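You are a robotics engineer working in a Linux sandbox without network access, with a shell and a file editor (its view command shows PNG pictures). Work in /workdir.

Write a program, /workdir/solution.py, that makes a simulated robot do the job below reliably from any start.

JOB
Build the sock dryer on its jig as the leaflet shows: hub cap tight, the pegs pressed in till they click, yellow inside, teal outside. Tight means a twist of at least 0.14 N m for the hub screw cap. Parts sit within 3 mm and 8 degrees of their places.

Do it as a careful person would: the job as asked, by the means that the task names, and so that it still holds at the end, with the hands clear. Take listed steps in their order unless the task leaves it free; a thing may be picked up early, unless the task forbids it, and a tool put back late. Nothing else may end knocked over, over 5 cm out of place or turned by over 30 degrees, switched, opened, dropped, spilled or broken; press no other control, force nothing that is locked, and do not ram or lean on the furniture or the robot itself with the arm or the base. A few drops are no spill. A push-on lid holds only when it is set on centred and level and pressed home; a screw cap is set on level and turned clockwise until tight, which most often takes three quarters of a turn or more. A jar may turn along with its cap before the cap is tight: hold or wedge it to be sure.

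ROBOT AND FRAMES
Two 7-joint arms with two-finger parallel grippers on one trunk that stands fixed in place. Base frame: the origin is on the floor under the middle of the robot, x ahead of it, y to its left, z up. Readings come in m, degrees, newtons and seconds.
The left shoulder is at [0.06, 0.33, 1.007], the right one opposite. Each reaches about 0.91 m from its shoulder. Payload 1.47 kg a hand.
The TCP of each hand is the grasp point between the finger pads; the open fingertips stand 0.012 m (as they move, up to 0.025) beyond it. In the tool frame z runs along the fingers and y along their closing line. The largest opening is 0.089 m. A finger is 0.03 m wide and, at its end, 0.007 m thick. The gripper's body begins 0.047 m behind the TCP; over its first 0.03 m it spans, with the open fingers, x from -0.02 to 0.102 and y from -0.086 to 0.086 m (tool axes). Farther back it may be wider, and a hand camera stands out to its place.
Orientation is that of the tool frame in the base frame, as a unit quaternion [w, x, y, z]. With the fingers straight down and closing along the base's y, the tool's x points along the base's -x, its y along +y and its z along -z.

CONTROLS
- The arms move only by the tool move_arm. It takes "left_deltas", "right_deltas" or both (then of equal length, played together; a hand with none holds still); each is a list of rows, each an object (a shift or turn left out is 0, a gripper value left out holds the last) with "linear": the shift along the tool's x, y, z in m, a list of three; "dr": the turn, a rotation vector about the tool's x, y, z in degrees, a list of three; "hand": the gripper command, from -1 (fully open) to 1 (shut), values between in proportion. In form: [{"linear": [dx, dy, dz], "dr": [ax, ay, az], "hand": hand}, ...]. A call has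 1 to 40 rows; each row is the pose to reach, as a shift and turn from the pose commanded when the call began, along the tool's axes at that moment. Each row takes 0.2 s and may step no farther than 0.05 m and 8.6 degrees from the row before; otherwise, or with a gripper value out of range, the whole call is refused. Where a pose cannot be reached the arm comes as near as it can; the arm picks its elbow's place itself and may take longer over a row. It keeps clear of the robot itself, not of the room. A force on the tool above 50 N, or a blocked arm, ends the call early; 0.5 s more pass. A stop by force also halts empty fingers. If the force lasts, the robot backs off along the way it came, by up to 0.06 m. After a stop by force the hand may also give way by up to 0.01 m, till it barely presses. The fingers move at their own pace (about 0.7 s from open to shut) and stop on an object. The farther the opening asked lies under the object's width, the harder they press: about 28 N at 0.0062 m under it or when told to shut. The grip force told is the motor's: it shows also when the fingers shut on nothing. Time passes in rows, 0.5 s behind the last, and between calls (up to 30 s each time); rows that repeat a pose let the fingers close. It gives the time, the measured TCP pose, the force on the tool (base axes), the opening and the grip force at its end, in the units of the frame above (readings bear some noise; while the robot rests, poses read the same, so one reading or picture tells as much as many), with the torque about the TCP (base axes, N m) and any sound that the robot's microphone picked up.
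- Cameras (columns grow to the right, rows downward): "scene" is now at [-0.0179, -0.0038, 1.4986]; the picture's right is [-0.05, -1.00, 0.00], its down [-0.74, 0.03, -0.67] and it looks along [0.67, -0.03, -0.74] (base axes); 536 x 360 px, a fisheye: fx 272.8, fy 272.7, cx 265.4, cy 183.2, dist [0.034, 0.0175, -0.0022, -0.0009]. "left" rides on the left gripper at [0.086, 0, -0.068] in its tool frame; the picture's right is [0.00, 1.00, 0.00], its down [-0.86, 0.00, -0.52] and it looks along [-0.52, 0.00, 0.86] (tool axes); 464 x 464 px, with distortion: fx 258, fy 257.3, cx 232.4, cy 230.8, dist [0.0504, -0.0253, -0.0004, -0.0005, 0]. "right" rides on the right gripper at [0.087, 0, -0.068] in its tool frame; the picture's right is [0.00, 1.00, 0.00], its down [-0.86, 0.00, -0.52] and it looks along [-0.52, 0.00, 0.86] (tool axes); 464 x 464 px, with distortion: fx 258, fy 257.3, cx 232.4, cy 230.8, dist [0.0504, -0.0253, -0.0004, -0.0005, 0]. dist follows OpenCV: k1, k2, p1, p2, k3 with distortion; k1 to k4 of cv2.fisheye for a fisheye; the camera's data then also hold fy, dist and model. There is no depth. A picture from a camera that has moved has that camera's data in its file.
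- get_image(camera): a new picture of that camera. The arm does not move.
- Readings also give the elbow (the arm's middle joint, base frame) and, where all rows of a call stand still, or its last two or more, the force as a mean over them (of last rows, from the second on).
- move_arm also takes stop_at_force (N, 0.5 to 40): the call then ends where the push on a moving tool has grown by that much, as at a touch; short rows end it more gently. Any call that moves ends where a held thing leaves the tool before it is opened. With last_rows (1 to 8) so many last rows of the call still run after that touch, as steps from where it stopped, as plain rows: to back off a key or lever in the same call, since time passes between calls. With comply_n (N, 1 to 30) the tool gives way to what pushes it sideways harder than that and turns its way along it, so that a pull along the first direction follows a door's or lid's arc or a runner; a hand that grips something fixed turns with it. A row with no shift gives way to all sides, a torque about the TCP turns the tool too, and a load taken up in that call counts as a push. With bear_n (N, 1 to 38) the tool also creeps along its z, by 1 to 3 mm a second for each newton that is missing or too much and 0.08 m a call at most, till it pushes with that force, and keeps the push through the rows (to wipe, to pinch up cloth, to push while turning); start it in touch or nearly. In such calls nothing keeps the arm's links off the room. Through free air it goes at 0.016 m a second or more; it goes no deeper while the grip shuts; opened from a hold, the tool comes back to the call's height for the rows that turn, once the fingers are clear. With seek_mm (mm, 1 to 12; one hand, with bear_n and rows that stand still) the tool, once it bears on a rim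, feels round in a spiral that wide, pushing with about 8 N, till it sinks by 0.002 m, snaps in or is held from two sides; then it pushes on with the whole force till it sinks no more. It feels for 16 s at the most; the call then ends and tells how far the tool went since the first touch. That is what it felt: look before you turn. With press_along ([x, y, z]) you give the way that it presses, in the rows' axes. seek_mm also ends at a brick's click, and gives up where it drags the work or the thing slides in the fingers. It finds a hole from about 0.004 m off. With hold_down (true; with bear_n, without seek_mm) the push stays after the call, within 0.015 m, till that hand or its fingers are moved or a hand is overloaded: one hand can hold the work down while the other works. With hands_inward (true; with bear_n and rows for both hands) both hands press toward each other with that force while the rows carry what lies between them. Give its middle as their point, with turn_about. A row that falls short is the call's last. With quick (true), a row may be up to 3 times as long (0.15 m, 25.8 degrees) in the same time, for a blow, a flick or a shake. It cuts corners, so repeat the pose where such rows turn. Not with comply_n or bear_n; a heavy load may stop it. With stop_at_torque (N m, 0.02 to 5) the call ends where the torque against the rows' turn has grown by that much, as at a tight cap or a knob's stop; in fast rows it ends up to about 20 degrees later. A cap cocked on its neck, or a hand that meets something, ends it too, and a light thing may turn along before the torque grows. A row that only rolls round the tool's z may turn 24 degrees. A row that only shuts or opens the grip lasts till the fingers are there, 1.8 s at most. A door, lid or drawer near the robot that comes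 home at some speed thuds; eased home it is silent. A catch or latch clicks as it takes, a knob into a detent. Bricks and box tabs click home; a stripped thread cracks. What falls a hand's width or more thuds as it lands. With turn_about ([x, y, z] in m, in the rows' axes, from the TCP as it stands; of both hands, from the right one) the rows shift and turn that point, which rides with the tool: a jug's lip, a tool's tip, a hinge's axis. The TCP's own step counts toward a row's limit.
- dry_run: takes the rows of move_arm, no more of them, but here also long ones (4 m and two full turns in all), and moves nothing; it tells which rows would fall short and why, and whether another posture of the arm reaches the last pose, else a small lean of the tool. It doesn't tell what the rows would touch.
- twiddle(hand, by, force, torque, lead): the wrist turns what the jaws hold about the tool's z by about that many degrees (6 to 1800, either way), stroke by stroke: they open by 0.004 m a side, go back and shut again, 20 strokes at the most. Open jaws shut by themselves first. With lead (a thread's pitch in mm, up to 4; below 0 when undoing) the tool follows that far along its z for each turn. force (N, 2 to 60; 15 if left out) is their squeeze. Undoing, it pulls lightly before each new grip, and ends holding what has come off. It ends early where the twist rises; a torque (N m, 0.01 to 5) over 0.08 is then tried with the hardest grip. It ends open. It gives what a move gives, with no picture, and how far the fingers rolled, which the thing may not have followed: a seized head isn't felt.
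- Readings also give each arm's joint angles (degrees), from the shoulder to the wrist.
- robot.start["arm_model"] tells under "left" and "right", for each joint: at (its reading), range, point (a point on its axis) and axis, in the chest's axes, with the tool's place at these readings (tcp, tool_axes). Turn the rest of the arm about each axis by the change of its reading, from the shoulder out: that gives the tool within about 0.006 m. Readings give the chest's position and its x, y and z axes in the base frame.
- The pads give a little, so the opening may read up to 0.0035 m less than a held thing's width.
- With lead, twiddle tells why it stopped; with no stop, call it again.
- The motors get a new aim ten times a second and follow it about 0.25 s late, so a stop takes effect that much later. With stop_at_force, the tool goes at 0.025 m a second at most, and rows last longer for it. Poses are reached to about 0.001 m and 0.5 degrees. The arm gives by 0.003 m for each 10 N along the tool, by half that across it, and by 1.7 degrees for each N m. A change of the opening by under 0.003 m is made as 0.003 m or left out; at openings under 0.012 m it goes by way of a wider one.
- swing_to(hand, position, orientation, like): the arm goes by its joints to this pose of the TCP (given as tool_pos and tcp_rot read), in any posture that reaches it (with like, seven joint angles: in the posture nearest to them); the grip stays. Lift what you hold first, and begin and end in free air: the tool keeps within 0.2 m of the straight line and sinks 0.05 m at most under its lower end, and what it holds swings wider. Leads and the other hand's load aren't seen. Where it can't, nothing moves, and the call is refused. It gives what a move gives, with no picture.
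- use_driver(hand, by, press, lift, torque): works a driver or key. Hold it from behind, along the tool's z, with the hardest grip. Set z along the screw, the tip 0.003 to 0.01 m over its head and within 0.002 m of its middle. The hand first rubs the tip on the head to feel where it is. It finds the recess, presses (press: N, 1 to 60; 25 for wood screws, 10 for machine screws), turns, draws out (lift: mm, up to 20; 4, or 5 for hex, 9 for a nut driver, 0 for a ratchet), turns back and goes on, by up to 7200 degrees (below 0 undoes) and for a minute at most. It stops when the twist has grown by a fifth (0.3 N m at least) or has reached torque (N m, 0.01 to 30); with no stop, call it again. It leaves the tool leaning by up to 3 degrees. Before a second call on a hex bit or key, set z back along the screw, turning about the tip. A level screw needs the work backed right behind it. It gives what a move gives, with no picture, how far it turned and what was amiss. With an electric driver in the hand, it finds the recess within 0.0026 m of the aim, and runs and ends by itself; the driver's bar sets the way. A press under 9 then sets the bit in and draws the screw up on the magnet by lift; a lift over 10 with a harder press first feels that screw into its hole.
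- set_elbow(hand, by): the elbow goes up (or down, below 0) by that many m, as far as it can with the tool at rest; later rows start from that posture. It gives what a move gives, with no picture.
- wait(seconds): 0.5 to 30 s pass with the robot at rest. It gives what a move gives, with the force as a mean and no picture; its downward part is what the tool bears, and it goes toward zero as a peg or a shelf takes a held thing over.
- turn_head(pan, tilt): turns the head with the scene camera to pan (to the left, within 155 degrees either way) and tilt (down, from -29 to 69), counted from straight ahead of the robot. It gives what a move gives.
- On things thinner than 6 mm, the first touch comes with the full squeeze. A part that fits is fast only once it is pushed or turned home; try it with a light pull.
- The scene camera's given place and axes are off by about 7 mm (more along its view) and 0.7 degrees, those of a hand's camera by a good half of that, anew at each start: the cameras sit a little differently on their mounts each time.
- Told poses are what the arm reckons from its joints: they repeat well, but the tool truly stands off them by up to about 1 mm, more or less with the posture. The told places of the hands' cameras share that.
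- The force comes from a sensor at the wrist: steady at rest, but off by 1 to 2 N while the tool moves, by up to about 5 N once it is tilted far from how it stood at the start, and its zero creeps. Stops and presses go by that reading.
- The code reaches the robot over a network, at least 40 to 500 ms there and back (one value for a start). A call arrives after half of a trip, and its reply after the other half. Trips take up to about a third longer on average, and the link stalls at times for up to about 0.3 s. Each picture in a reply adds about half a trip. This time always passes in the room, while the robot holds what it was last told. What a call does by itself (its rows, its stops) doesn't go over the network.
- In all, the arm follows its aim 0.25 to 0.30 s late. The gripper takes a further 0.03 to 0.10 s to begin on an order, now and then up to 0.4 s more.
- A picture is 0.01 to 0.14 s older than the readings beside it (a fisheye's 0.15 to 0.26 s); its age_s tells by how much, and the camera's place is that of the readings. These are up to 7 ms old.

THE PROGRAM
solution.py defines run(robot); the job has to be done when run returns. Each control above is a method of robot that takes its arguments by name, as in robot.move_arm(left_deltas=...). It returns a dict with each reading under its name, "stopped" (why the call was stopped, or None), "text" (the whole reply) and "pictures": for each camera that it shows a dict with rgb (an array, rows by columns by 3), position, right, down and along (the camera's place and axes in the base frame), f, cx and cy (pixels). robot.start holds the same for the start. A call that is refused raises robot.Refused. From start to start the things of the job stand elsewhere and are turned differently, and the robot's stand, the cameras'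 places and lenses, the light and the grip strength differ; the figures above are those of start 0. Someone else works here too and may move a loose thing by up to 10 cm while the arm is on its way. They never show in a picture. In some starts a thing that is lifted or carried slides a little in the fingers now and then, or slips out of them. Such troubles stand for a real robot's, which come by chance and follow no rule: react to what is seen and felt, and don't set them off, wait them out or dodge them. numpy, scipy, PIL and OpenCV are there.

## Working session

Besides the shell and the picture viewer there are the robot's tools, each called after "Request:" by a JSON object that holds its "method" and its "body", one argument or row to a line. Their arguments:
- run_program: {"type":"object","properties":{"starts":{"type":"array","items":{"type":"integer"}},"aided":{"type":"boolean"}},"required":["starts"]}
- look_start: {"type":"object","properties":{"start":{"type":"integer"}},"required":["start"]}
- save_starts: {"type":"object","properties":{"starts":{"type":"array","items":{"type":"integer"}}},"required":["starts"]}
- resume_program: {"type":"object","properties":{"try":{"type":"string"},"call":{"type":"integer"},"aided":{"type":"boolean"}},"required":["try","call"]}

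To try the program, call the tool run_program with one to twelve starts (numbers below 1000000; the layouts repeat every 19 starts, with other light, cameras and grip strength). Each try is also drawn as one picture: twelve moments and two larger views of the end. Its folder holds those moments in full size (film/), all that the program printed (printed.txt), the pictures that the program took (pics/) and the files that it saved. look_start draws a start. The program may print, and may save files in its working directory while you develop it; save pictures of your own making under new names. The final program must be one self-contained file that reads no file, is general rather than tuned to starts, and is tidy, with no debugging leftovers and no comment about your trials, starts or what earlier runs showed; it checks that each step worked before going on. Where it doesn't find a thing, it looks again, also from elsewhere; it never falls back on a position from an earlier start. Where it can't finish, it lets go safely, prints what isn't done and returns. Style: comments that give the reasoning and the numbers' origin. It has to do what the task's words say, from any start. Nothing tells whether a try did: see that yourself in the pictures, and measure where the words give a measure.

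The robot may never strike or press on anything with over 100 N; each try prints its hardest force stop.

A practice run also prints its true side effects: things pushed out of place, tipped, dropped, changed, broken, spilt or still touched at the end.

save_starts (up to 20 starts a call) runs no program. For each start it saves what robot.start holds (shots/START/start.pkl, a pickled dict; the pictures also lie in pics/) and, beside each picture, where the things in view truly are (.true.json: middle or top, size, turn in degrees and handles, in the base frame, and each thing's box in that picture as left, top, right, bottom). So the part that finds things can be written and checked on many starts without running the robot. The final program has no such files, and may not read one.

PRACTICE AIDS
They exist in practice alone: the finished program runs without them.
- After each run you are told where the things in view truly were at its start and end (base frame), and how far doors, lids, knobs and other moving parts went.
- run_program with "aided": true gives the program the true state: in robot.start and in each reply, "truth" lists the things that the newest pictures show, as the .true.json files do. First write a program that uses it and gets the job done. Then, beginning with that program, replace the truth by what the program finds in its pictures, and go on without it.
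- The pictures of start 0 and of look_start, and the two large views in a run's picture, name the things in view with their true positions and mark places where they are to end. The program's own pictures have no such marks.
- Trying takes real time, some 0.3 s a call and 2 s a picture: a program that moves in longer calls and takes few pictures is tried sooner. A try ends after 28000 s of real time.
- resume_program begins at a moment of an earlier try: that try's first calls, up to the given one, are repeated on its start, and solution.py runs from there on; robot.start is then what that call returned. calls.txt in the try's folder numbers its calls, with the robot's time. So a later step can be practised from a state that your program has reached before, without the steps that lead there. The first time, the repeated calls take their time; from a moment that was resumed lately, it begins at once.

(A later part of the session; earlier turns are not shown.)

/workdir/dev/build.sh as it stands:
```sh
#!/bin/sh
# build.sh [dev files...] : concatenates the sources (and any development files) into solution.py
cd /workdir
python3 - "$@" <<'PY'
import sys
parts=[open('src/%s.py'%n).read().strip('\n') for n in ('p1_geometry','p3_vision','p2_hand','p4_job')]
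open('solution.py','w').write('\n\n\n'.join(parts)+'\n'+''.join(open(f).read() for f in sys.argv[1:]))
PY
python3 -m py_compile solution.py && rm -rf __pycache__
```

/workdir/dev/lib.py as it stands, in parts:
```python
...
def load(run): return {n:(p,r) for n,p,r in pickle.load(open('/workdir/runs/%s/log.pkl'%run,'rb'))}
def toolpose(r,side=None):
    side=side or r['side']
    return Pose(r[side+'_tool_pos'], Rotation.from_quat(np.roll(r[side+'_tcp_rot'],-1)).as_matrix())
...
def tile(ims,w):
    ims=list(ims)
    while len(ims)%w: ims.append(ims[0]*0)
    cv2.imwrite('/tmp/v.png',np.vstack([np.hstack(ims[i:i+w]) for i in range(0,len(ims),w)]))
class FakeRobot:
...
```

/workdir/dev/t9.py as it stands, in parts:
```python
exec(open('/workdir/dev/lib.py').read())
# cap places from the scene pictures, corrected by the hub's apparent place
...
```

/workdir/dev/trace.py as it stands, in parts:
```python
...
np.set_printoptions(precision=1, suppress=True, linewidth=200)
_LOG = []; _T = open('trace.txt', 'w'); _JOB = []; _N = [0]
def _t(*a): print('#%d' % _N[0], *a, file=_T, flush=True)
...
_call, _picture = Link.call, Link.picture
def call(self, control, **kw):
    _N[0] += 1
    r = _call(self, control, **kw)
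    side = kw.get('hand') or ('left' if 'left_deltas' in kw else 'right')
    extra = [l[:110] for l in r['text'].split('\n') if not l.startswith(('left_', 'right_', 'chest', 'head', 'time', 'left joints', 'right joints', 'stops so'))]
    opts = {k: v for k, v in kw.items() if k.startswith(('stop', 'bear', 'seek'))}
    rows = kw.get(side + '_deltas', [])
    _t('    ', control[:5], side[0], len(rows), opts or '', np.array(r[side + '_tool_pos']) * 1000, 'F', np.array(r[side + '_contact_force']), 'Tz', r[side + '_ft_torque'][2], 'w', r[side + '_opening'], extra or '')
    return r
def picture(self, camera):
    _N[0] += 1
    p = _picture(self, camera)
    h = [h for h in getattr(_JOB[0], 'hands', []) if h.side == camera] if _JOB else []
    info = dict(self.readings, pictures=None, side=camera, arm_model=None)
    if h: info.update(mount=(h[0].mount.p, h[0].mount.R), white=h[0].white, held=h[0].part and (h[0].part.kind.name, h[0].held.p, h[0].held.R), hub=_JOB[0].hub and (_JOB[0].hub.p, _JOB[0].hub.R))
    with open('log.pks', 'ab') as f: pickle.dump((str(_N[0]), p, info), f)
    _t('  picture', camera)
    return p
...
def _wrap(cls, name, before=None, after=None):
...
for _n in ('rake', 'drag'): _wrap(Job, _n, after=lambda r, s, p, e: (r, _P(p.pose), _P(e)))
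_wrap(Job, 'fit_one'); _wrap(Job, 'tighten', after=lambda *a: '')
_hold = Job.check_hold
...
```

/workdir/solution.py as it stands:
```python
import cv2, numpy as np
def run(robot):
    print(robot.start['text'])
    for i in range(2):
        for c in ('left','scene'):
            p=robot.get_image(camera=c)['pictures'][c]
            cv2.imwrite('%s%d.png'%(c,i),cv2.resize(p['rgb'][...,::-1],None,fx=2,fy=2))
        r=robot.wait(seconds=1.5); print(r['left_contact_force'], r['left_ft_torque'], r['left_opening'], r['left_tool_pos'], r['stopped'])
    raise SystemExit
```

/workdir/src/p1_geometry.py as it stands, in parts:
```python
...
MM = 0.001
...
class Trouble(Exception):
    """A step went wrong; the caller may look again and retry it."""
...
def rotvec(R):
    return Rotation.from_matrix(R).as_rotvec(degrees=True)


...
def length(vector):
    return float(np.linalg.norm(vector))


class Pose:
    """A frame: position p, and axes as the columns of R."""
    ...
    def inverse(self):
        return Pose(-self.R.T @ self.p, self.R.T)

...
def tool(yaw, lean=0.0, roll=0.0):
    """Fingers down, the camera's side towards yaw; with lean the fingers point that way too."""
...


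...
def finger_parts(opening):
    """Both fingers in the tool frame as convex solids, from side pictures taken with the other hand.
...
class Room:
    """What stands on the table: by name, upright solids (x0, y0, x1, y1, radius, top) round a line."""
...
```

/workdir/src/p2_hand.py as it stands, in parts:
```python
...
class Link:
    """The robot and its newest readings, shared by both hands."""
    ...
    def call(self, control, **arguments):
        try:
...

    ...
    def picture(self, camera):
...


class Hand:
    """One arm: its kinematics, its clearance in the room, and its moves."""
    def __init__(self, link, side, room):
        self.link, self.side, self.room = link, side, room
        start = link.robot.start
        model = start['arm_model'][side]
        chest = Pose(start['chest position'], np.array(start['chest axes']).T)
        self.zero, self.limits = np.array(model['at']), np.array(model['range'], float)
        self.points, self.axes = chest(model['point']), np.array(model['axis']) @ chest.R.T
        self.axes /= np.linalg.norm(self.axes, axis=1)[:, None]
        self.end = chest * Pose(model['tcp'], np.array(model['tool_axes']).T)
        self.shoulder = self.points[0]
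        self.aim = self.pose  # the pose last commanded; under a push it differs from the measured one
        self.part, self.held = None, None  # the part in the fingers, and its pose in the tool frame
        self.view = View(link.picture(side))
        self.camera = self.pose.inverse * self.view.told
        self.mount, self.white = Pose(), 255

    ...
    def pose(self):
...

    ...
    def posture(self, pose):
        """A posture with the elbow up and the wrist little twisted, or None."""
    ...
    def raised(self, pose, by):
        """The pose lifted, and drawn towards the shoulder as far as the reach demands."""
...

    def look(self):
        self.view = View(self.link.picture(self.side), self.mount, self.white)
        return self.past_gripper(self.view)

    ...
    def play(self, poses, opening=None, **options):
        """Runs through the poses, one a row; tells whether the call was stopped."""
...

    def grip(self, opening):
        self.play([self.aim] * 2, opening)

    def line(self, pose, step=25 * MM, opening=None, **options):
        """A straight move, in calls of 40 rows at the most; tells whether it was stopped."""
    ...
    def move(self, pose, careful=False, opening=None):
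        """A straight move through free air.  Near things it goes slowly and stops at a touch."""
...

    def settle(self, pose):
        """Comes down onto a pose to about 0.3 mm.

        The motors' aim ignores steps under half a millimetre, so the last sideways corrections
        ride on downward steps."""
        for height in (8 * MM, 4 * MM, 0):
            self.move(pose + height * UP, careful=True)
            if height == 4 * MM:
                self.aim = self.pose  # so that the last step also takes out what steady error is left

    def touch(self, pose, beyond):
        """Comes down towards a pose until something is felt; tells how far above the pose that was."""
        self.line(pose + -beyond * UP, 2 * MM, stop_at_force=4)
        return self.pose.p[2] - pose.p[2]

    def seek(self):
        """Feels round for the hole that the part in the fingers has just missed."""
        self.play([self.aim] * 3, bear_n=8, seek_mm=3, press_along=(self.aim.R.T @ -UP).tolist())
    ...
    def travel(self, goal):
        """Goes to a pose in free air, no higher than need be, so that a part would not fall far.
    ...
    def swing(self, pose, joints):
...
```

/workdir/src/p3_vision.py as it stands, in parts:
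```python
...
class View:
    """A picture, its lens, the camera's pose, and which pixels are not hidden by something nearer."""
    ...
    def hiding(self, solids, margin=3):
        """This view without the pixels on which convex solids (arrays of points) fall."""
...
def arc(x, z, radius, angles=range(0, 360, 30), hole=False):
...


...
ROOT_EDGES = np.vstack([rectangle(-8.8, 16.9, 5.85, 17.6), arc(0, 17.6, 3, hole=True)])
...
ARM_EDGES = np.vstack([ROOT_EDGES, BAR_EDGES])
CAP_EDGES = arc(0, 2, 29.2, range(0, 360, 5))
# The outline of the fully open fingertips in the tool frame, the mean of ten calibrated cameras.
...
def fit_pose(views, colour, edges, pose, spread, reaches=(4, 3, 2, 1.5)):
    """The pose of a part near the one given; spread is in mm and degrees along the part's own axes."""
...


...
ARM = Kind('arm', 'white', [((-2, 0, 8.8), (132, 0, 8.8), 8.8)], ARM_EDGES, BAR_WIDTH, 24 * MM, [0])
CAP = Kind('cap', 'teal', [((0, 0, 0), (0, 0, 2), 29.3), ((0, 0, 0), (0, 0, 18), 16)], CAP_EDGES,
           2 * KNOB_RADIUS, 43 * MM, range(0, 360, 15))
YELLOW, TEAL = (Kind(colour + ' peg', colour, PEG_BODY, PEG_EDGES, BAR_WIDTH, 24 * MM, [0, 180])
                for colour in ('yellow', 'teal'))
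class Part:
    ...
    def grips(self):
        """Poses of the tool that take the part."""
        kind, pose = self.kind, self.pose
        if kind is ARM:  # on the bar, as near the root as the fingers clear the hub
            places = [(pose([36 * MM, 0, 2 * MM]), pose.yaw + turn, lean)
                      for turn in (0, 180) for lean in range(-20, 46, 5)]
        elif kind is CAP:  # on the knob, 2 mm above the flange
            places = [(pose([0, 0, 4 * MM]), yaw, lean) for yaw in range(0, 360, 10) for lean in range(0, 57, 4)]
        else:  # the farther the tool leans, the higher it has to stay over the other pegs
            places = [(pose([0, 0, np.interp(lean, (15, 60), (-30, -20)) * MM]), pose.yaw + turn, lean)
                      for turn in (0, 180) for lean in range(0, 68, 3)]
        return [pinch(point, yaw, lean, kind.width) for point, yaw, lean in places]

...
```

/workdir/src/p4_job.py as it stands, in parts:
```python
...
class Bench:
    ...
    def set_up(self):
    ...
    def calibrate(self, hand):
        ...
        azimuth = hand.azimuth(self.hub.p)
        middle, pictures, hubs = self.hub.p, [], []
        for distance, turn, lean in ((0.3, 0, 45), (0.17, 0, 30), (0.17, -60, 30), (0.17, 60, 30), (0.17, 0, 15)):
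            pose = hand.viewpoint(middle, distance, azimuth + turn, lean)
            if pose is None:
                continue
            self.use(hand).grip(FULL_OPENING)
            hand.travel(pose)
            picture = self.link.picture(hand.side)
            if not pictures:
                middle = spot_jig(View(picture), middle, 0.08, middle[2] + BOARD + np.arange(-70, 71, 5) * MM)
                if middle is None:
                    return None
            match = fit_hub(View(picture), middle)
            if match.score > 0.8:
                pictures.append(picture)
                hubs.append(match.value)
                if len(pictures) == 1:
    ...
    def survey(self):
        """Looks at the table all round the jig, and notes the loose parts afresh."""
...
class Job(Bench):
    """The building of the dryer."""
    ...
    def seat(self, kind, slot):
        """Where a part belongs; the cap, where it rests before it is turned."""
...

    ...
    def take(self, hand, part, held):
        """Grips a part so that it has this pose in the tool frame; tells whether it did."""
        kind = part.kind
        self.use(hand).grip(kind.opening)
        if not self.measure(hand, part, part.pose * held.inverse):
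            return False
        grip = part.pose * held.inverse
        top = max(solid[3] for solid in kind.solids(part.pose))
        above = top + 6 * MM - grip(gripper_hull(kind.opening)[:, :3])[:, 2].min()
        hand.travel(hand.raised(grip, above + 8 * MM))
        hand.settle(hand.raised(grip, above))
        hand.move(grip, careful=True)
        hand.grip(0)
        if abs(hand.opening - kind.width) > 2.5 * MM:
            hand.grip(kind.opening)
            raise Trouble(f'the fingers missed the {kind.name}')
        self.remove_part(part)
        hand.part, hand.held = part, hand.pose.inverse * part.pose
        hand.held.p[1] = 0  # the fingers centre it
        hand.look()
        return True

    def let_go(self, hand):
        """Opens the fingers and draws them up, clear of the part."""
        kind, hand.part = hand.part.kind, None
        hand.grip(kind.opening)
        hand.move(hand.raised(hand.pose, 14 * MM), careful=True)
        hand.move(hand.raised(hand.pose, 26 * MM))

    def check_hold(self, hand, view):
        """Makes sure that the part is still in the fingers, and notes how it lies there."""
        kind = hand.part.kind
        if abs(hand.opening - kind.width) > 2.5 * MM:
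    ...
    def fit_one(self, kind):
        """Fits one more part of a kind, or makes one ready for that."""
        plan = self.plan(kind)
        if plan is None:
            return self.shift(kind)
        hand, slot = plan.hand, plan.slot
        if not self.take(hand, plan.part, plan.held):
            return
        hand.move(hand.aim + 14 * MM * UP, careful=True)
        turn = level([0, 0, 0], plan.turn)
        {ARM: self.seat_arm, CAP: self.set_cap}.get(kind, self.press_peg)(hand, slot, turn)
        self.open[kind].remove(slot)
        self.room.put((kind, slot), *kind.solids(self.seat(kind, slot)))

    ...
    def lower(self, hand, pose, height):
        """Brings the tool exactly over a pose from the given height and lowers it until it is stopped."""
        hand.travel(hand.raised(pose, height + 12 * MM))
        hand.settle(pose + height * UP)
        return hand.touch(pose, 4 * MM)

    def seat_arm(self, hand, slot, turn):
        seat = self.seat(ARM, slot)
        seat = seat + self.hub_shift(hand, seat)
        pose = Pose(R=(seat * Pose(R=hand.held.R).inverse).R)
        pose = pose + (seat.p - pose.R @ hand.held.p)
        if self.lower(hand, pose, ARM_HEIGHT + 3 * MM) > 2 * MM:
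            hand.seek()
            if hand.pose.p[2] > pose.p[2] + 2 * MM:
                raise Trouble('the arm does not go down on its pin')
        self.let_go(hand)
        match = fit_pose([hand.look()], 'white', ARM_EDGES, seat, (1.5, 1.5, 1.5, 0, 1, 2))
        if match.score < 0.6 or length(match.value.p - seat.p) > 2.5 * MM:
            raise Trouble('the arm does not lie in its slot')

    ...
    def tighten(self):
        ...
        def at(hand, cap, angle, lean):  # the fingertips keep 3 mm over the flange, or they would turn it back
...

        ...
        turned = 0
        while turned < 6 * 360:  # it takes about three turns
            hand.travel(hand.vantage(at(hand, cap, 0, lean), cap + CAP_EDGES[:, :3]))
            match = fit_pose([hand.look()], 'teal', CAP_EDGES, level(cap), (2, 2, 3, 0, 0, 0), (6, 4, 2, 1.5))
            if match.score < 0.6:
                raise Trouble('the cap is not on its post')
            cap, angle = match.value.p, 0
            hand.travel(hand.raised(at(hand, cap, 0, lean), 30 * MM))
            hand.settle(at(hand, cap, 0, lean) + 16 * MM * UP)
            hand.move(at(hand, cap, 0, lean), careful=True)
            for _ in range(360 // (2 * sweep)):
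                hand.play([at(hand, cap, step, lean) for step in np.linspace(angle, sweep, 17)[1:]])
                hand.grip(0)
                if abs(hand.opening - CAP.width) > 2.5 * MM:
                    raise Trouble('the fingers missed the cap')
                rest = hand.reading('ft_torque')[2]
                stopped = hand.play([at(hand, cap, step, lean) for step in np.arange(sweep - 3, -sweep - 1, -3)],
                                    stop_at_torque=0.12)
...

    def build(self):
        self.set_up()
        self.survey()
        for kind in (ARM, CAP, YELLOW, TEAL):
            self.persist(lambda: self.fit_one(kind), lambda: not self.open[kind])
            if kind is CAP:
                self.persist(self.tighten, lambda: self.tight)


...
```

View /workdir/runs/016_start0/left0.png

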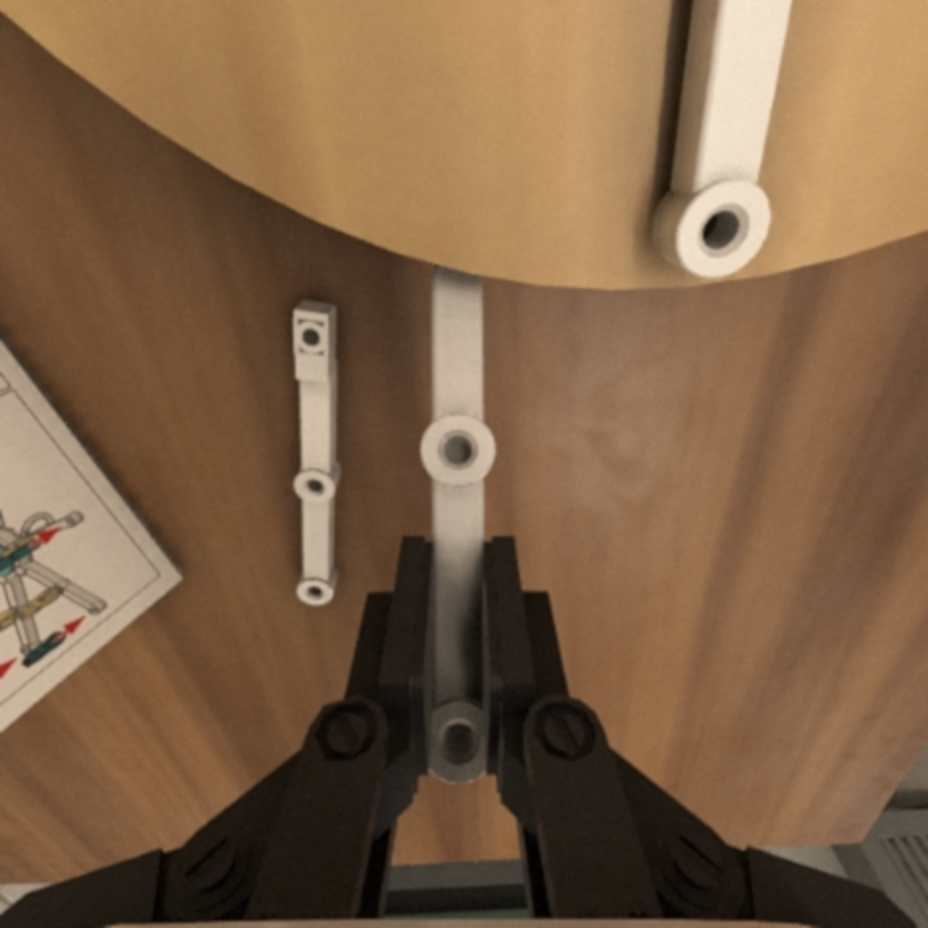

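View /workdir/runs/016_start0/scene0.png

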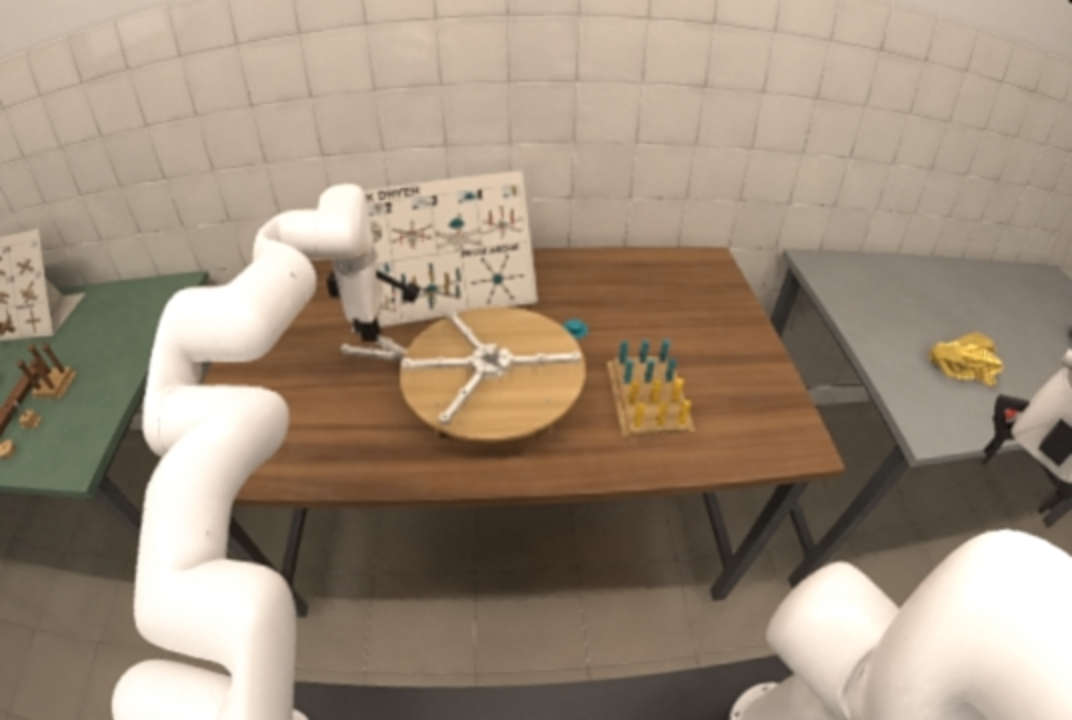

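```bash
cd /workdir; cat >> dev/lib.py <<'E'
def pks(run):
    out={}
    with open('/workdir/runs/%s/log.pks'%run,'rb') as f:
        while True:
            try: n,p,r=pickle.load(f)
            except EOFError: break
            out[int(n)]=(p,r)
    return out
def vw(pr):
    p,r=pr
    if 'mount' not in r: return View(p)
    v=View(p,Pose(*r['mount']),r['white']); T=toolpose(r)
    return v.hiding([T(q[:,:3]) for q in finger_parts(r[r['side']+'_opening'])])
E
cat > dev/pics.py <<'E'
exec(open('/workdir/dev/lib.py').read())
L=pks(sys.argv[1]); ns=[int(a) for a in sys.argv[2:]]
sc=2 if len(ns)==1 else 1.4 if len(ns)<=4 else 1
ims=[]
for n in ns:
    im=cv2.resize(L[n][0]['rgb'][...,::-1],(464,464)); im=cv2.resize(im,None,fx=sc,fy=sc,interpolation=cv2.INTER_CUBIC)
    cv2.putText(im,str(n),(5,20),0,0.7,(0,0,255),2); ims.append(im)
tile(ims,min(len(ims),2 if len(ims)<=4 else 3))
E
python3 dev/pics.py 015_start0 162 169 190 193
```

```text
(no output)
```

View /tmp/v.png

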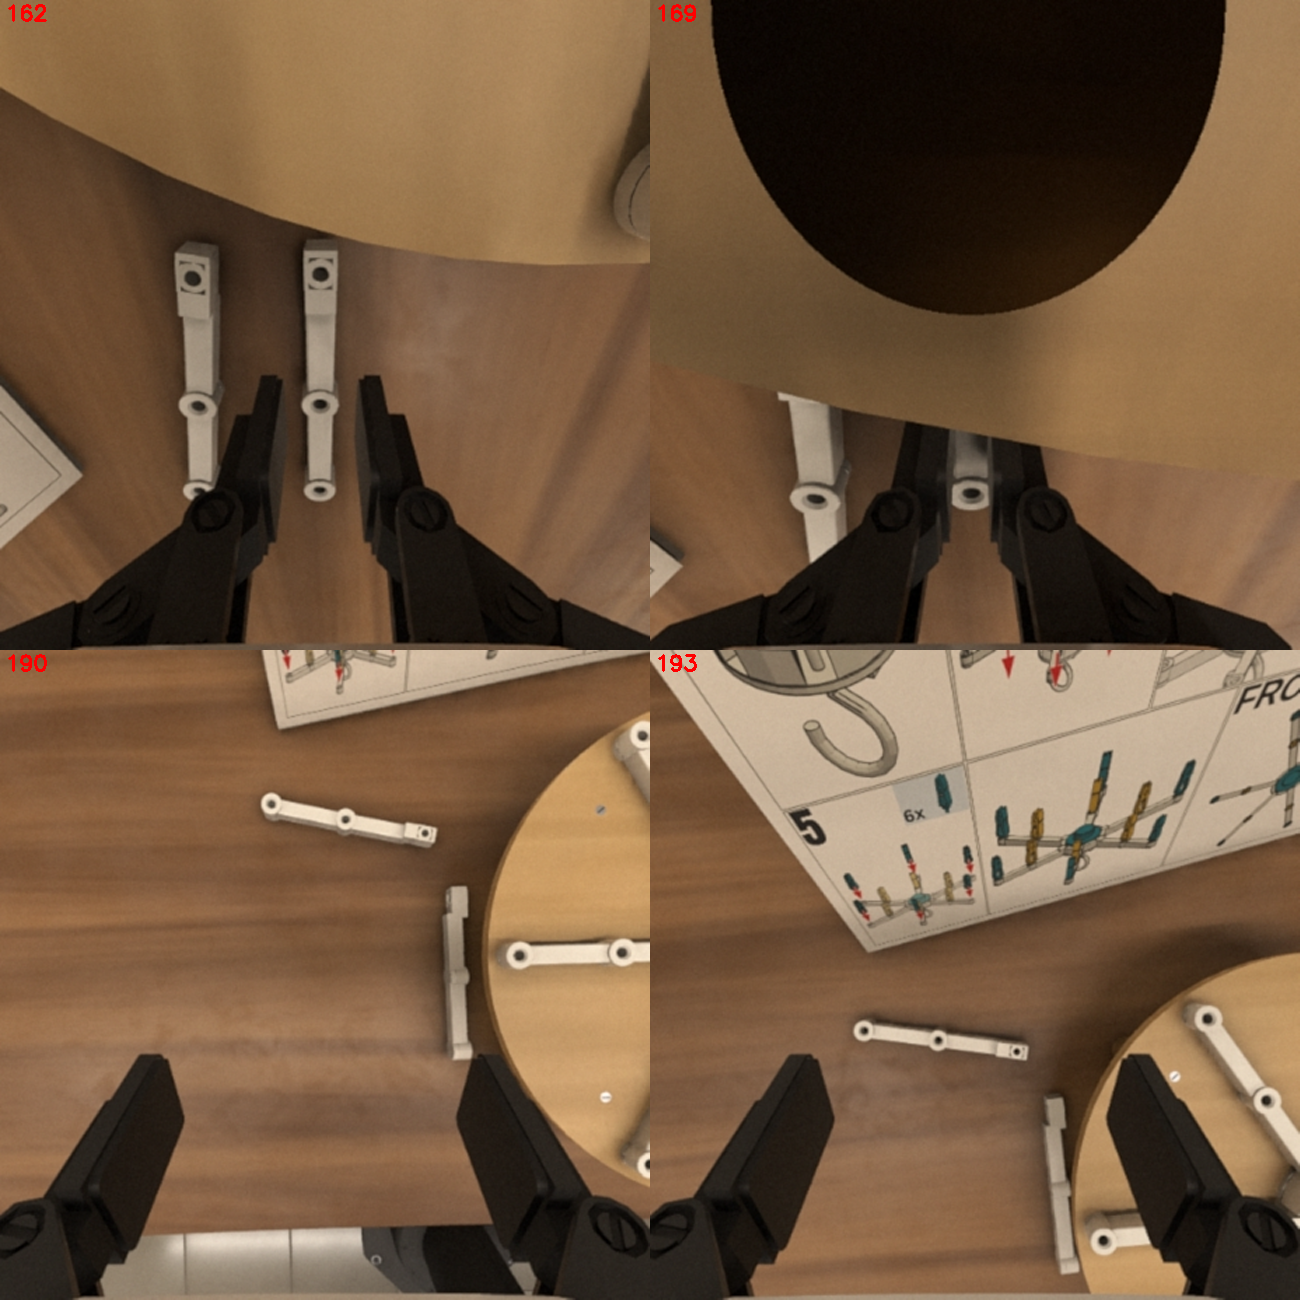

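```bash
cd /workdir
cat > /tmp/a.py <<'E'
exec(open('/workdir/dev/lib.py').read())
L=pks('015_start0')
for side in ('left','right'):
  for n,(p,r) in L.items():
    if r['side']!=side or n>110: continue
    c=toolpose(r).inverse*View(p).told
    print(side[0],n,c.p*1000,rotvec(c.R),p.get('age_s'))
E
python3 /tmp/a.py
```

```text
l 1 [ 86.3   0.3 -67.7] [-24.43 -24.32  87.66] 0.046
l 10 [ 86.2   -0.18 -66.38] [-24.61 -24.35  87.96] 0.034
l 13 [ 86.34  -0.43 -68.11] [-24.24 -24.38  87.67] 0.035
l 16 [ 86.43  -0.08 -67.49] [-24.51 -24.34  87.55] 0.028
l 19 [ 87.24  -0.31 -67.32] [-24.44 -24.48  87.72] 0.031
l 22 [ 87.05   0.26 -67.54] [-24.37 -24.45  87.71] 0.05
l 51 [ 86.57  -1.07 -67.78] [-24.54 -24.2   87.63] 0.056
l 54 [ 87.16   0.49 -68.23] [-24.44 -24.41  87.7 ] 0.032
l 57 [ 86.58  -0.53 -67.73] [-24.37 -24.39  87.69] 0.025
l 60 [ 87.03   0.64 -67.17] [-24.31 -24.52  87.67] 0.053
l 67 [ 87.35   0.17 -67.67] [-24.41 -24.4   87.63] 0.043
l 72 [ 85.83  -0.4  -67.53] [-24.54 -24.38  87.71] 0.028
l 81 [ 86.51  -0.53 -68.41] [-24.39 -24.34  87.68] 0.051
l 86 [ 85.81   0.51 -66.74] [-24.41 -24.34  87.67] 0.038
l 93 [ 85.96  -0.42 -67.75] [-24.5  -24.38  87.64] 0.026
l 97 [ 85.91   0.1  -67.97] [-24.31 -24.41  87.69] 0.048
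l 106 [ 86.03  -0.09 -67.43] [-24.43 -24.56  87.68] 0.051
l 110 [ 87.62  -0.45 -66.71] [-24.52 -24.45  87.69] 0.025
r 2 [ 86.    1.  -67.5] [-24.42 -24.39  87.65] 0.04
r 26 [ 86.54  -0.55 -67.36] [-24.32 -24.46  87.62] 0.031
r 29 [ 86.81  -0.42 -66.94] [-24.38 -24.39  87.7 ] 0.042
r 32 [ 86.04  -0.98 -67.92] [-24.44 -24.41  87.57] 0.041
r 35 [ 87.18   0.18 -66.92] [-24.41 -24.4   87.69] 0.048
r 38 [ 87.27  -0.29 -66.76] [-24.33 -24.58  87.58] 0.037
r 41 [ 86.84  -0.7  -66.55] [-24.54 -24.54  87.6 ] 0.049
r 44 [ 86.65  -0.52 -67.2 ] [-24.41 -24.45  87.72] 0.025
r 47 [ 86.52  -0.75 -66.55] [-24.43 -24.51  87.69] 0.032
```

```bash
cd /workdir; cat > /tmp/a.py <<'E'
exec(open('/workdir/dev/lib.py').read())
for n in range(6):
    s=FakeRobot(n).start
    print(n,*[(toolpose(s,side).inverse*View(s['pictures'][side]).told).p*1000 for side in ('left','right')])
E
python3 /tmp/a.py
cat > /tmp/e.py <<'E'

np.set_printoptions(precision=2, suppress=True, linewidth=200)
def run(robot):
    link=Link(robot); room=Room(0.73); h=Hand(link,'left',room)
    def rep(tag,goal,n=1):
        out=[]
        for i in range(n):
            if i: link.call('wait',seconds=0.5)
            a=h.pose; c=View(link.picture('left')).told*CAM.inverse
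            out.append('T%s C%s'%((a.p-goal.p)*1000,(c.p-goal.p)*1000))
        print(tag,*out,list(link.readings.get('pictures') or []))
    CAM=h.pose.inverse*View(robot.start['pictures']['left']).told
    rep('start',h.pose,3)
    for x,y,yaw in ((.70,-.03,-90),(.62,.3,80),(.74,.06,30)):
        g=Pose([x,y,.95],tool(yaw,15)); h.swing(g,h.posture(g)); h.aim=g
        rep('swing',g,3)
        h.play([g]*2); rep('zero',g,2)
        for k in range(3):
            g=g+np.array([0,0,-4*MM]); h.play([g]); rep('down4',g,2)
        for k in range(2):
            g=g+np.array([0.7*MM,-0.7*MM,-4*MM]); h.play([g]); rep('side',g)
        g=g+np.array([0,0,-20*MM]); h.line(g,2*MM,stop_at_force=4); rep('down20',g,2)
    raise SystemExit
E
cat src/p1_geometry.py src/p3_vision.py src/p2_hand.py /tmp/e.py > solution.py
```

```text
0 [ 86.2   0.2 -67.8] [ 86.1   0.9 -67.5]
1 [ 86.4   -0.41 -67.6 ] [ 86.1  -0.9 -67.2]
2 [ 87.8   0.4 -66.6] [ 86.     0.83 -66.9 ]
3 [ 85.6    0.63 -65.9 ] [ 86.9    0.69 -66.6 ]
4 [ 87.    -0.33 -67.8 ] [ 86.8  -0.7 -67.6]
5 [ 86.7   -0.83 -67.5 ] [ 86.8  -0.9 -67.4]
```

Request:
{"method": "run_program", "body": {
  "starts": [0]
}}

```text
start 0: the program crashed; ended at 6 s after 6 calls; force stops 0; side effects: none; picture: runs/017_start0/film.png
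truly, at the start (base frame, m): sock dryer arm middle [0.555, 0.327, 0.739], turned 78.0 degrees; sock dryer arm middle [0.614, 0.26, 0.739], turned 85.0 degrees; sock dryer arm middle [0.663, 0.357, 0.739], turned 92.0 degrees; sock dryer arm middle [0.729, 0.306, 0.739], turned 90.0 degrees; sock dryer arm middle [0.775, 0.288, 0.739], turned 86.0 degrees; sock dryer arm middle [0.831, 0.285, 0.739], turned 77.0 degrees; yellow sock peg middle [0.604, -0.228, 0.767], turned 0.0 degrees; teal sock peg middle [0.712, -0.228, 0.767], turned 0.0 degrees; yellow sock peg middle [0.604, -0.27, 0.767], turned 0.0 degrees; teal sock peg middle [0.712, -0.27, 0.767], turned 0.0 degrees; yellow sock peg middle [0.604, -0.312, 0.767], turned 0.0 degrees; teal sock peg middle [0.712, -0.312, 0.767], turned 0.0 degrees; yellow sock peg middle [0.658, -0.228, 0.767], turned 0.0 degrees; teal sock peg middle [0.766, -0.228, 0.767], turned 0.0 degrees; yellow sock peg middle [0.658, -0.27, 0.767], turned 0.0 degrees; teal sock peg middle [0.766, -0.27, 0.767], turned 0.0 degrees
truly, at the end (base frame, m): sock dryer arm middle [0.555, 0.327, 0.739], turned 78.0 degrees; sock dryer arm middle [0.614, 0.26, 0.739], turned 85.0 degrees; sock dryer arm middle [0.663, 0.357, 0.739], turned 92.0 degrees; sock dryer arm middle [0.729, 0.306, 0.739], turned 90.0 degrees; sock dryer arm middle [0.775, 0.288, 0.739], turned 86.0 degrees; sock dryer arm middle [0.831, 0.285, 0.739], turned 77.0 degrees; yellow sock peg middle [0.604, -0.228, 0.767], turned 0.0 degrees; teal sock peg middle [0.712, -0.228, 0.767], turned 0.0 degrees; yellow sock peg middle [0.604, -0.27, 0.767], turned 0.0 degrees; teal sock peg middle [0.712, -0.27, 0.767], turned 0.0 degrees; yellow sock peg middle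 [0.604, -0.312, 0.767], turned 0.0 degrees; teal sock peg middle [0.712, -0.312, 0.767], turned 0.0 degrees; yellow sock peg middle [0.658, -0.228, 0.767], turned 0.0 degrees; teal sock peg middle [0.766, -0.228, 0.767], turned 0.0 degrees; yellow sock peg middle [0.658, -0.27, 0.767], turned 0.0 degrees; teal sock peg middle [0.766, -0.27, 0.767], turned 0.0 degrees
start T[0. 0. 0.] C[-0.1   0.03  0.  ] T[0.  0.1 0. ] C[-0.1   0.03  0.  ] T[0.  0.1 0. ] C[-0.1   0.02  0.  ] []
Traceback (most recent call last):
  File "solution.py", line 955, in run
    g=Pose([x,y,.95],tool(yaw,15)); h.swing(g,h.posture(g)); h.aim=g
                                    ~~~~~~~^^^^^^^^^^^^^^^^
  File "solution.py", line 935, in swing
    like=joints.tolist())
         ^^^^^^^^^^^^^
AttributeError: 'NoneType' object has no attribute 'tolist'
```

```bash
cd /workdir; sed -i 's/((.70,-.03,-90),(.62,.3,80),(.74,.06,30))/((.66,.05,-80),(.62,.3,80),(.68,.1,30))/; s/,\.95\]/,.9]/' /tmp/e.py; sed -i 's/    raise SystemExit/    raise RuntimeError("experiment")/' /tmp/e.py; cat src/p1_geometry.py src/p3_vision.py src/p2_hand.py /tmp/e.py > solution.py
```

```text
(no output)
```

Request:
{"method": "resume_program", "body": {
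  "try": "017_start0",
  "call": 0
}}

```text
refused: call: 1 to 6 in that try
```

Request:
{"method": "resume_program", "body": {
  "try": "017_start0",
  "call": 4
}}

```text
start 0: the program crashed; ended at 116 s after 96 calls; force stops 0; side effects: none; picture: runs/018_start0/film.png
truly, at the start (base frame, m): sock dryer arm middle [0.555, 0.327, 0.739], turned 78.0 degrees; sock dryer arm middle [0.614, 0.26, 0.739], turned 85.0 degrees; sock dryer arm middle [0.663, 0.357, 0.739], turned 92.0 degrees; sock dryer arm middle [0.729, 0.306, 0.739], turned 90.0 degrees; sock dryer arm middle [0.775, 0.288, 0.739], turned 86.0 degrees; sock dryer arm middle [0.831, 0.285, 0.739], turned 77.0 degrees; yellow sock peg middle [0.604, -0.228, 0.767], turned 0.0 degrees; teal sock peg middle [0.712, -0.228, 0.767], turned 0.0 degrees; yellow sock peg middle [0.604, -0.27, 0.767], turned 0.0 degrees; teal sock peg middle [0.712, -0.27, 0.767], turned 0.0 degrees; yellow sock peg middle [0.604, -0.312, 0.767], turned 0.0 degrees; teal sock peg middle [0.712, -0.312, 0.767], turned 0.0 degrees; yellow sock peg middle [0.658, -0.228, 0.767], turned 0.0 degrees; teal sock peg middle [0.766, -0.228, 0.767], turned 0.0 degrees; yellow sock peg middle [0.658, -0.27, 0.767], turned 0.0 degrees; teal sock peg middle [0.766, -0.27, 0.767], turned 0.0 degrees
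truly, at the end (base frame, m): sock dryer arm middle [0.555, 0.327, 0.739], turned 78.0 degrees; sock dryer arm middle [0.614, 0.26, 0.739], turned 85.0 degrees; sock dryer arm middle [0.663, 0.357, 0.739], turned 92.0 degrees; sock dryer arm middle [0.729, 0.306, 0.739], turned 90.0 degrees; sock dryer arm middle [0.775, 0.288, 0.739], turned 86.0 degrees; sock dryer arm middle [0.831, 0.285, 0.739], turned 77.0 degrees; yellow sock peg middle [0.604, -0.228, 0.767], turned 0.0 degrees; teal sock peg middle [0.712, -0.228, 0.767], turned 0.0 degrees; yellow sock peg middle [0.604, -0.27, 0.767], turned 0.0 degrees; teal sock peg middle [0.712, -0.27, 0.767], turned 0.0 degrees; yellow sock peg middle [0.604, -0.312, 0.767], turned 0.0 degrees; teal sock peg middle [0.712, -0.312, 0.767], turned 0.0 degrees; yellow sock peg middle [0.658, -0.228, 0.767], turned 0.0 degrees; teal sock peg middle [0.766, -0.228, 0.767], turned 0.0 degrees; yellow sock peg middle [0.658, -0.27, 0.767], turned 0.0 degrees; teal sock peg middle [0.766, -0.27, 0.767], turned 0.0 degrees
start T[0. 0. 0.] C[-0.01 -0.01 -0.01] T[0. 0. 0.] C[-0.   -0.01  0.  ] T[0. 0. 0.] C[-0.   -0.01 -0.  ] []
swing T[ 0.2 -0.2 -0.6] C[ 0.72  0.12 -0.3 ] T[ 0.2 -0.1 -0.3] C[ 0.65  0.15 -0.19] T[ 0.2 -0.1 -0.3] C[ 0.65  0.15 -0.19] []
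zero T[ 0.2 -0.1 -0.2] C[ 0.64  0.14 -0.19] T[ 0.2 -0.1 -0.3] C[ 0.64  0.15 -0.19] []
down4 T[ 0.3 -0.2 -0.5] C[ 0.77  0.13 -0.2 ] T[ 0.4 -0.2 -0.1] C[ 0.76  0.13 -0.2 ] []
down4 T[-0.1 -0.3 -0.7] C[ 0.76 -0.06 -0.09] T[ 0.2 -0.3 -0.2] C[ 0.75 -0.06 -0.09] []
down4 T[ 0.1 -0.3 -0.2] C[0.43 0.16 0.03] T[-0.1 -0.2 -0.3] C[0.43 0.16 0.03] []
side T[ 0.3 -0.7  0. ] C[ 0.65 -0.25  0.11] []
side T[-0.1 -0.  -0.5] C[ 0.24  0.55 -0.38] []
down20 T[-0.1 -0.2 -0.5] C[ 0.55  0.47 -0.07] T[-0.  -0.2 -0.1] C[ 0.56  0.48 -0.07] []
swing T[-0.2  0.3 -0.1] C[-0.05  0.6  -0.3 ] T[-0.2  0.  -0.2] C[ 0.05  0.5  -0.19] T[-0.2  0.1 -0.2] C[ 0.05  0.49 -0.19] []
zero T[-0.2  0.  -0.1] C[ 0.05  0.5  -0.19] T[-0.2  0.  -0.2] C[ 0.05  0.49 -0.19] []
down4 T[-0.1  0.  -0.5] C[0.33 0.72 0.09] T[ 0.   0.  -0.3] C[0.33 0.62 0.09] []
down4 T[-0.2 -0.2 -0.4] C[0.23 0.61 0.  ] T[-0.1 -0.3 -0.2] C[ 0.23  0.6  -0.1 ] []
down4 T[0.1 0.  0.2] C[-0.04  0.48  0.02] T[-0.1  0.   0. ] C[-0.03  0.47  0.12] []
side T[ 0.2  0.5 -0.1] C[0.33 1.18 0.02] []
side T[-0.7 -0.2 -0.3] C[-0.37  0.58 -0.18] []
down20 T[0.2 0.1 0. ] C[0.44 0.69 0.12] T[ 0.2 -0.   0.1] C[0.45 0.68 0.12] []
swing T[-0.1 -0.2  0.2] C[ 0.2   0.51 -0.  ] T[-0.2 -0.2 -0.3] C[0.21 0.59 0.09] T[-0.2 -0.2 -0.3] C[0.22 0.59 0.09] []
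zero T[-0.2 -0.1 -0.3] C[0.21 0.59 0.09] T[-0.2 -0.2 -0.3] C[0.22 0.59 0.09] []
down4 T[ 0.  -0.4 -0.5] C[ 0.46  0.16 -0.33] T[ 0.  -0.5 -0.3] C[ 0.46  0.16 -0.23] []
down4 T[ 0.1 -0.3  0.2] C[ 0.41  0.39 -0.  ] T[ 0.  -0.3  0. ] C[0.42 0.38 0.09] []
down4 T[-0.3 -0.2 -0.4] C[0.13 0.27 0.19] T[-0.2 -0.3 -0.1] C[0.12 0.28 0.1 ] []
side T[0.1 0.5 0. ] C[0.51 0.99 0.19] []
side T[ 0.4 -0.1  0.2] C[0.82 0.56 0.1 ] []
down20 T[ 0.5 -0.3 -0.2] C[0.92 0.57 0.4 ] T[ 0.6 -0.4  0.2] C[0.93 0.57 0.39] []
Traceback (most recent call last):
  File "solution.py", line 963, in run
    raise RuntimeError("experiment")
RuntimeError: experiment
```

```bash
cd /workdir
python3 - <<'E'
import re
def sub(f,a,b,n=1):
    s=open(f).read(); assert s.count(a)>=1,(f,a); 
    if n==1: assert s.count(a)==1,(f,a,s.count(a))
    open(f,'w').write(s.replace(a,b))
h='src/p2_hand.py'; j='src/p4_job.py'
sub(h,'''    def look(self):
        self.view = View(self.link.picture(self.side), self.mount, self.white)
''','''    def picture(self):
        """A picture at rest.  Its place is taken from the tool's reading, on which the moves are based too."""
        self.link.call('wait', seconds=0.5)
        picture = self.link.picture(self.side)
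        return dict(picture, position=self.pose.p - View(picture).told.R @ self.camera.inverse.p)

    def look(self):
        self.view = View(self.picture(), self.mount, self.white)
''')
sub(h,'''        self.aim = self.pose
        if reply['stopped']:''','''        self.aim = self.pose if reply['stopped'] else pose
        if reply['stopped']:''')
s=open(h).read(); a=s.index('    def settle('); b=s.index('    def touch(')
s=s[:a]+s[b:]; open(h,'w').write(s)
sub(h,'''        """Comes down towards a pose until something is felt; tells how far above the pose that was."""
        self.line(pose + -beyond * UP, 2 * MM, stop_at_force=4)
        return''','''        """Comes down towards a pose until something is felt; tells how far above the pose that was."""
        for _ in range(2):  # a chamfer may stop it once
            self.line(pose + -beyond * UP, 2 * MM, stop_at_force=4)
            if self.pose.p[2] < pose.p[2] + 2 * MM:
                break
        return''')
sub(h,'''    def grip(self, opening):
        self.play([self.aim] * 2, opening)''','''    def grip(self, opening):
        if abs(opening - self.opening) > 1.5 * MM:
            self.play([self.aim] * 2, opening)''')
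sub(j,"picture = self.link.picture(hand.side)\n            if not pictures","picture = hand.picture()\n            if not pictures")
sub(j,'''        hand.travel(hand.raised(grip, above + 8 * MM))
        hand.settle(hand.raised(grip, above))
        hand.move(grip, careful=True)''','''        hand.travel(hand.raised(grip, above + 4 * MM))
        hand.move(grip, careful=True)''')
sub(j,'''        hand.held.p[1] = 0  # the fingers centre it
        hand.look()
        return True
''','''        hand.held.p[1] = 0  # the fingers centre it
        return True

    def lift(self, hand):
        """Lifts the part a little, too little to catch under the board, and puts it back if it is held amiss."""
        grip = hand.aim
        hand.move(grip + 28 * MM * UP, careful=True)
        try:
            self.check_hold(hand, hand.look())
        except Trouble:
            hand.touch(grip, 0)
            self.let_go(hand)
            raise
''')
sub(j,'''        hand.move(hand.aim + 14 * MM * UP, careful=True)
        turn =''','''        self.lift(hand)
        turn =''')
sub(j,'''        if kind is ARM:
            match = fit_pose([view], 'white', ARM_EDGES, pose * hand.held, (2, 0.5, 1, 0, 1.5, 0.5))
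        elif''','''        if kind is ARM:
            match = fit_pose([view], 'white', ARM_EDGES, pose * hand.held, (2, 0.5, 1, 0, 1.5, 0.5))
            # Shifted by one socket, most of an arm's edges fit as well as before; its ends do not.
            if min(match.score, fit_pose([view], 'white', ARM_ENDS, match.value, np.zeros(6), [1.5]).score) < 0.6:
                raise Trouble('the arm does not lie in the fingers as it should')
        elif''')
sub(j,'''        hand.travel(hand.raised(pose, height + 12 * MM))
        hand.settle(pose + height * UP)
''','''        hand.travel(hand.raised(pose, height + 12 * MM))
        hand.move(pose + height * UP, careful=True)
''')
sub(j,'''            hand.settle(at(hand, cap, 0, lean) + 16 * MM * UP)
''','')
sub(j,'''        if match.score < 0.6 or length(match.value.p - seat.p) > 2.5 * MM:
''','''        # The hub has 3 mm of play; an arm that is not on its pin stands at least 6 mm higher.
        if match.score < 0.6 or np.any(np.abs(match.value.p - seat.p) > np.array([5, 5, 3]) * MM):
''')
sub('src/p3_vision.py','''CAP_EDGES = arc''','''ARM_ENDS = np.vstack([ROOT_EDGES, arc(129.8, 15.05, 8.4, range(-60, 61, 8))])
CAP_EDGES = arc''')
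t='dev/trace.py'
sub(t,'''    r = _call(self, control, **kw)
''','''    r = _call(self, control, **kw); _LAST[0] = _N[0]
    if control == 'wait': return r
''')
sub(t,"_N = [0]","_N = [0]; _LAST = [0]")
sub(t,"    p = _picture(self, camera)\n","    reply = self.robot.get_image(camera=camera); p = reply['pictures'][camera]\n")
sub(t,"info = dict(self.readings, pictures=None, side=camera, arm_model=None)","info = dict(self.readings, pictures=None, side=camera, arm_model=None, truth=reply.get('truth'))\n    if h and hasattr(h[0], 'camera'): info['camera'] = (h[0].camera.p, h[0].camera.R)")
sub(t,"_wrap(Job, 'fit_one'); _wrap(Job, 'tighten', after=lambda *a: '')","""def _freeze(x):
    if isinstance(x, Pose): return ('@pose', x.p, x.R)
    if isinstance(x, Kind): return ('@kind', x.name)
    if isinstance(x, Part): return ('@part', id(x), _freeze(vars(x)))
    if isinstance(x, Hand): return ('@hand', x.side)
    if isinstance(x, dict): return ('@dict', [(_freeze(k), _freeze(v)) for k, v in x.items()])
    if isinstance(x, (list, tuple, set)): return ('@' + type(x).__name__, [_freeze(v) for v in x])
    return x
def _thaw(x, job, parts={}):
    if not isinstance(x, tuple): return x
    if x[0] == '@pose': return Pose(*x[1:])
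    if x[0] == '@kind': return next(k for k in (ARM, CAP, YELLOW, TEAL) if k.name == x[1])
    if x[0] == '@part':
        if x[1] not in parts: parts[x[1]] = Part.__new__(Part); vars(parts[x[1]]).update(_thaw(x[2], job))
        return parts[x[1]]
    if x[0] == '@hand': return next(h for h in job.hands if h.side == x[1])
    if x[0] == '@dict': return {_thaw(k, job): _thaw(v, job) for k, v in x[1]}
    return dict(list=list, tuple=tuple, set=set)[x[0][1:]](_thaw(v, job) for v in x[1])
def _save(s, *a):
    state = _freeze([{k: v for k, v in vars(s).items() if k not in ('link', 'room', 'hands')}, vars(s.room)]
                    + [{k: getattr(h, k) for k in ('aim', 'part', 'held', 'camera', 'mount', 'white')} for h in s.hands])
    with open('states.pks', 'ab') as f: pickle.dump((_LAST[0], state), f)
    return 'STATE %d %s t=%.0f' % (_LAST[0], a[0].name if a else '', s.link.readings['time_s'])
def _restore(s, state):
    for obj, d in zip([s, s.room] + s.hands, _thaw(state, s)): vars(obj).update(d)
_wrap(Job, 'fit_one', before=_save); _wrap(Job, 'tighten', before=_save, after=lambda *a: '')""")
E
cat > dev/resume.py <<'E'
# resume.py RUN CALL [extra dev files]: builds solution.py with the state saved at that call of that run
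import sys,pickle,base64,zlib,subprocess
run,call=sys.argv[1],int(sys.argv[2]); state=None
with open('/workdir/runs/%s/states.pks'%run,'rb') as f:
    while True:
        try: n,s=pickle.load(f)
        except EOFError: break
        if n==call: state=s
open('/tmp/res.py','w').write('''
import base64, zlib
def _resumed(s): _restore(s, pickle.loads(zlib.decompress(base64.b64decode(%r)))); _N[0] = _LAST[0] = %d
Job.prepare = _resumed
'''%(base64.b64encode(zlib.compress(pickle.dumps(state))),call))
assert state
subprocess.run(['dev/build.sh','dev/trace.py','/tmp/res.py']+sys.argv[3:],cwd='/workdir')
E
python3 - <<'E'
f='/workdir/src/p4_job.py'; s=open(f).read()
s=s.replace('''    def build(self):
        self.set_up()
        self.survey()
''','''    def prepare(self):
        self.set_up()
        self.survey()

    def build(self):
        self.prepare()
''')
open(f,'w').write(s)
f='/workdir/dev/lib.py'; s=open(f).read()
s=s.replace("    v=View(p,Pose(*r['mount']),r['white']); T=toolpose(r)\n","    T=toolpose(r)\n    if 'camera' in r: p=dict(p,position=T.p-View(p).told.R@Pose(*r['camera']).inverse.p)\n    v=View(p,Pose(*r['mount']),r['white'])\n")
open(f,'w').write(s)
E
cat > /tmp/a.py <<'E'
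exec(open('/workdir/dev/lib.py').read())
L=pks('015_start0')
for n in (72,97,122,147,221,169):
    v=vw(L[n]); r=L[n][1]; held=Pose(*r['held'][1:]); pose=toolpose(r)
    m=fit_pose([v],'white',ARM_EDGES,pose*held,(2,.5,1,0,1.5,.5)); e=fit_pose([v],'white',ARM_ENDS,m.value,np.zeros(6),[1.5])
    out=[n,m.score,e.score,e.seen]
    for d in (-63,63):
        m=fit_pose([v],'white',ARM_EDGES,pose*held*Pose([d*MM,0,0]),(2,.5,1,0,1.5,.5)); e=fit_pose([v],'white',ARM_ENDS,m.value,np.zeros(6),[1.5]); out+=[m.score,e.score,e.seen]
    print(np.array(out))
E
python3 /tmp/a.py; grep -n "settle" src/*.py; dev/build.sh dev/trace.py
```

```text
[72.    0.97  0.94  0.8   0.48  0.31  0.27  0.52  0.17  0.58]
[97.    0.9   0.98  0.83  0.28  0.11  0.75  0.54  0.62  0.4 ]
[122.     0.9    0.86   0.83   0.53   0.69   0.27   0.47   0.14   0.62]
[147.     0.97   1.     0.88   0.23   0.04   0.9    0.74   0.57   0.5 ]
[221.     0.92   0.91   0.75   0.56   0.81   0.27   0.45   0.08   0.62]
[169.     0.18   0.08   0.83   0.19   0.22   0.75   0.11   0.31   0.48]
```

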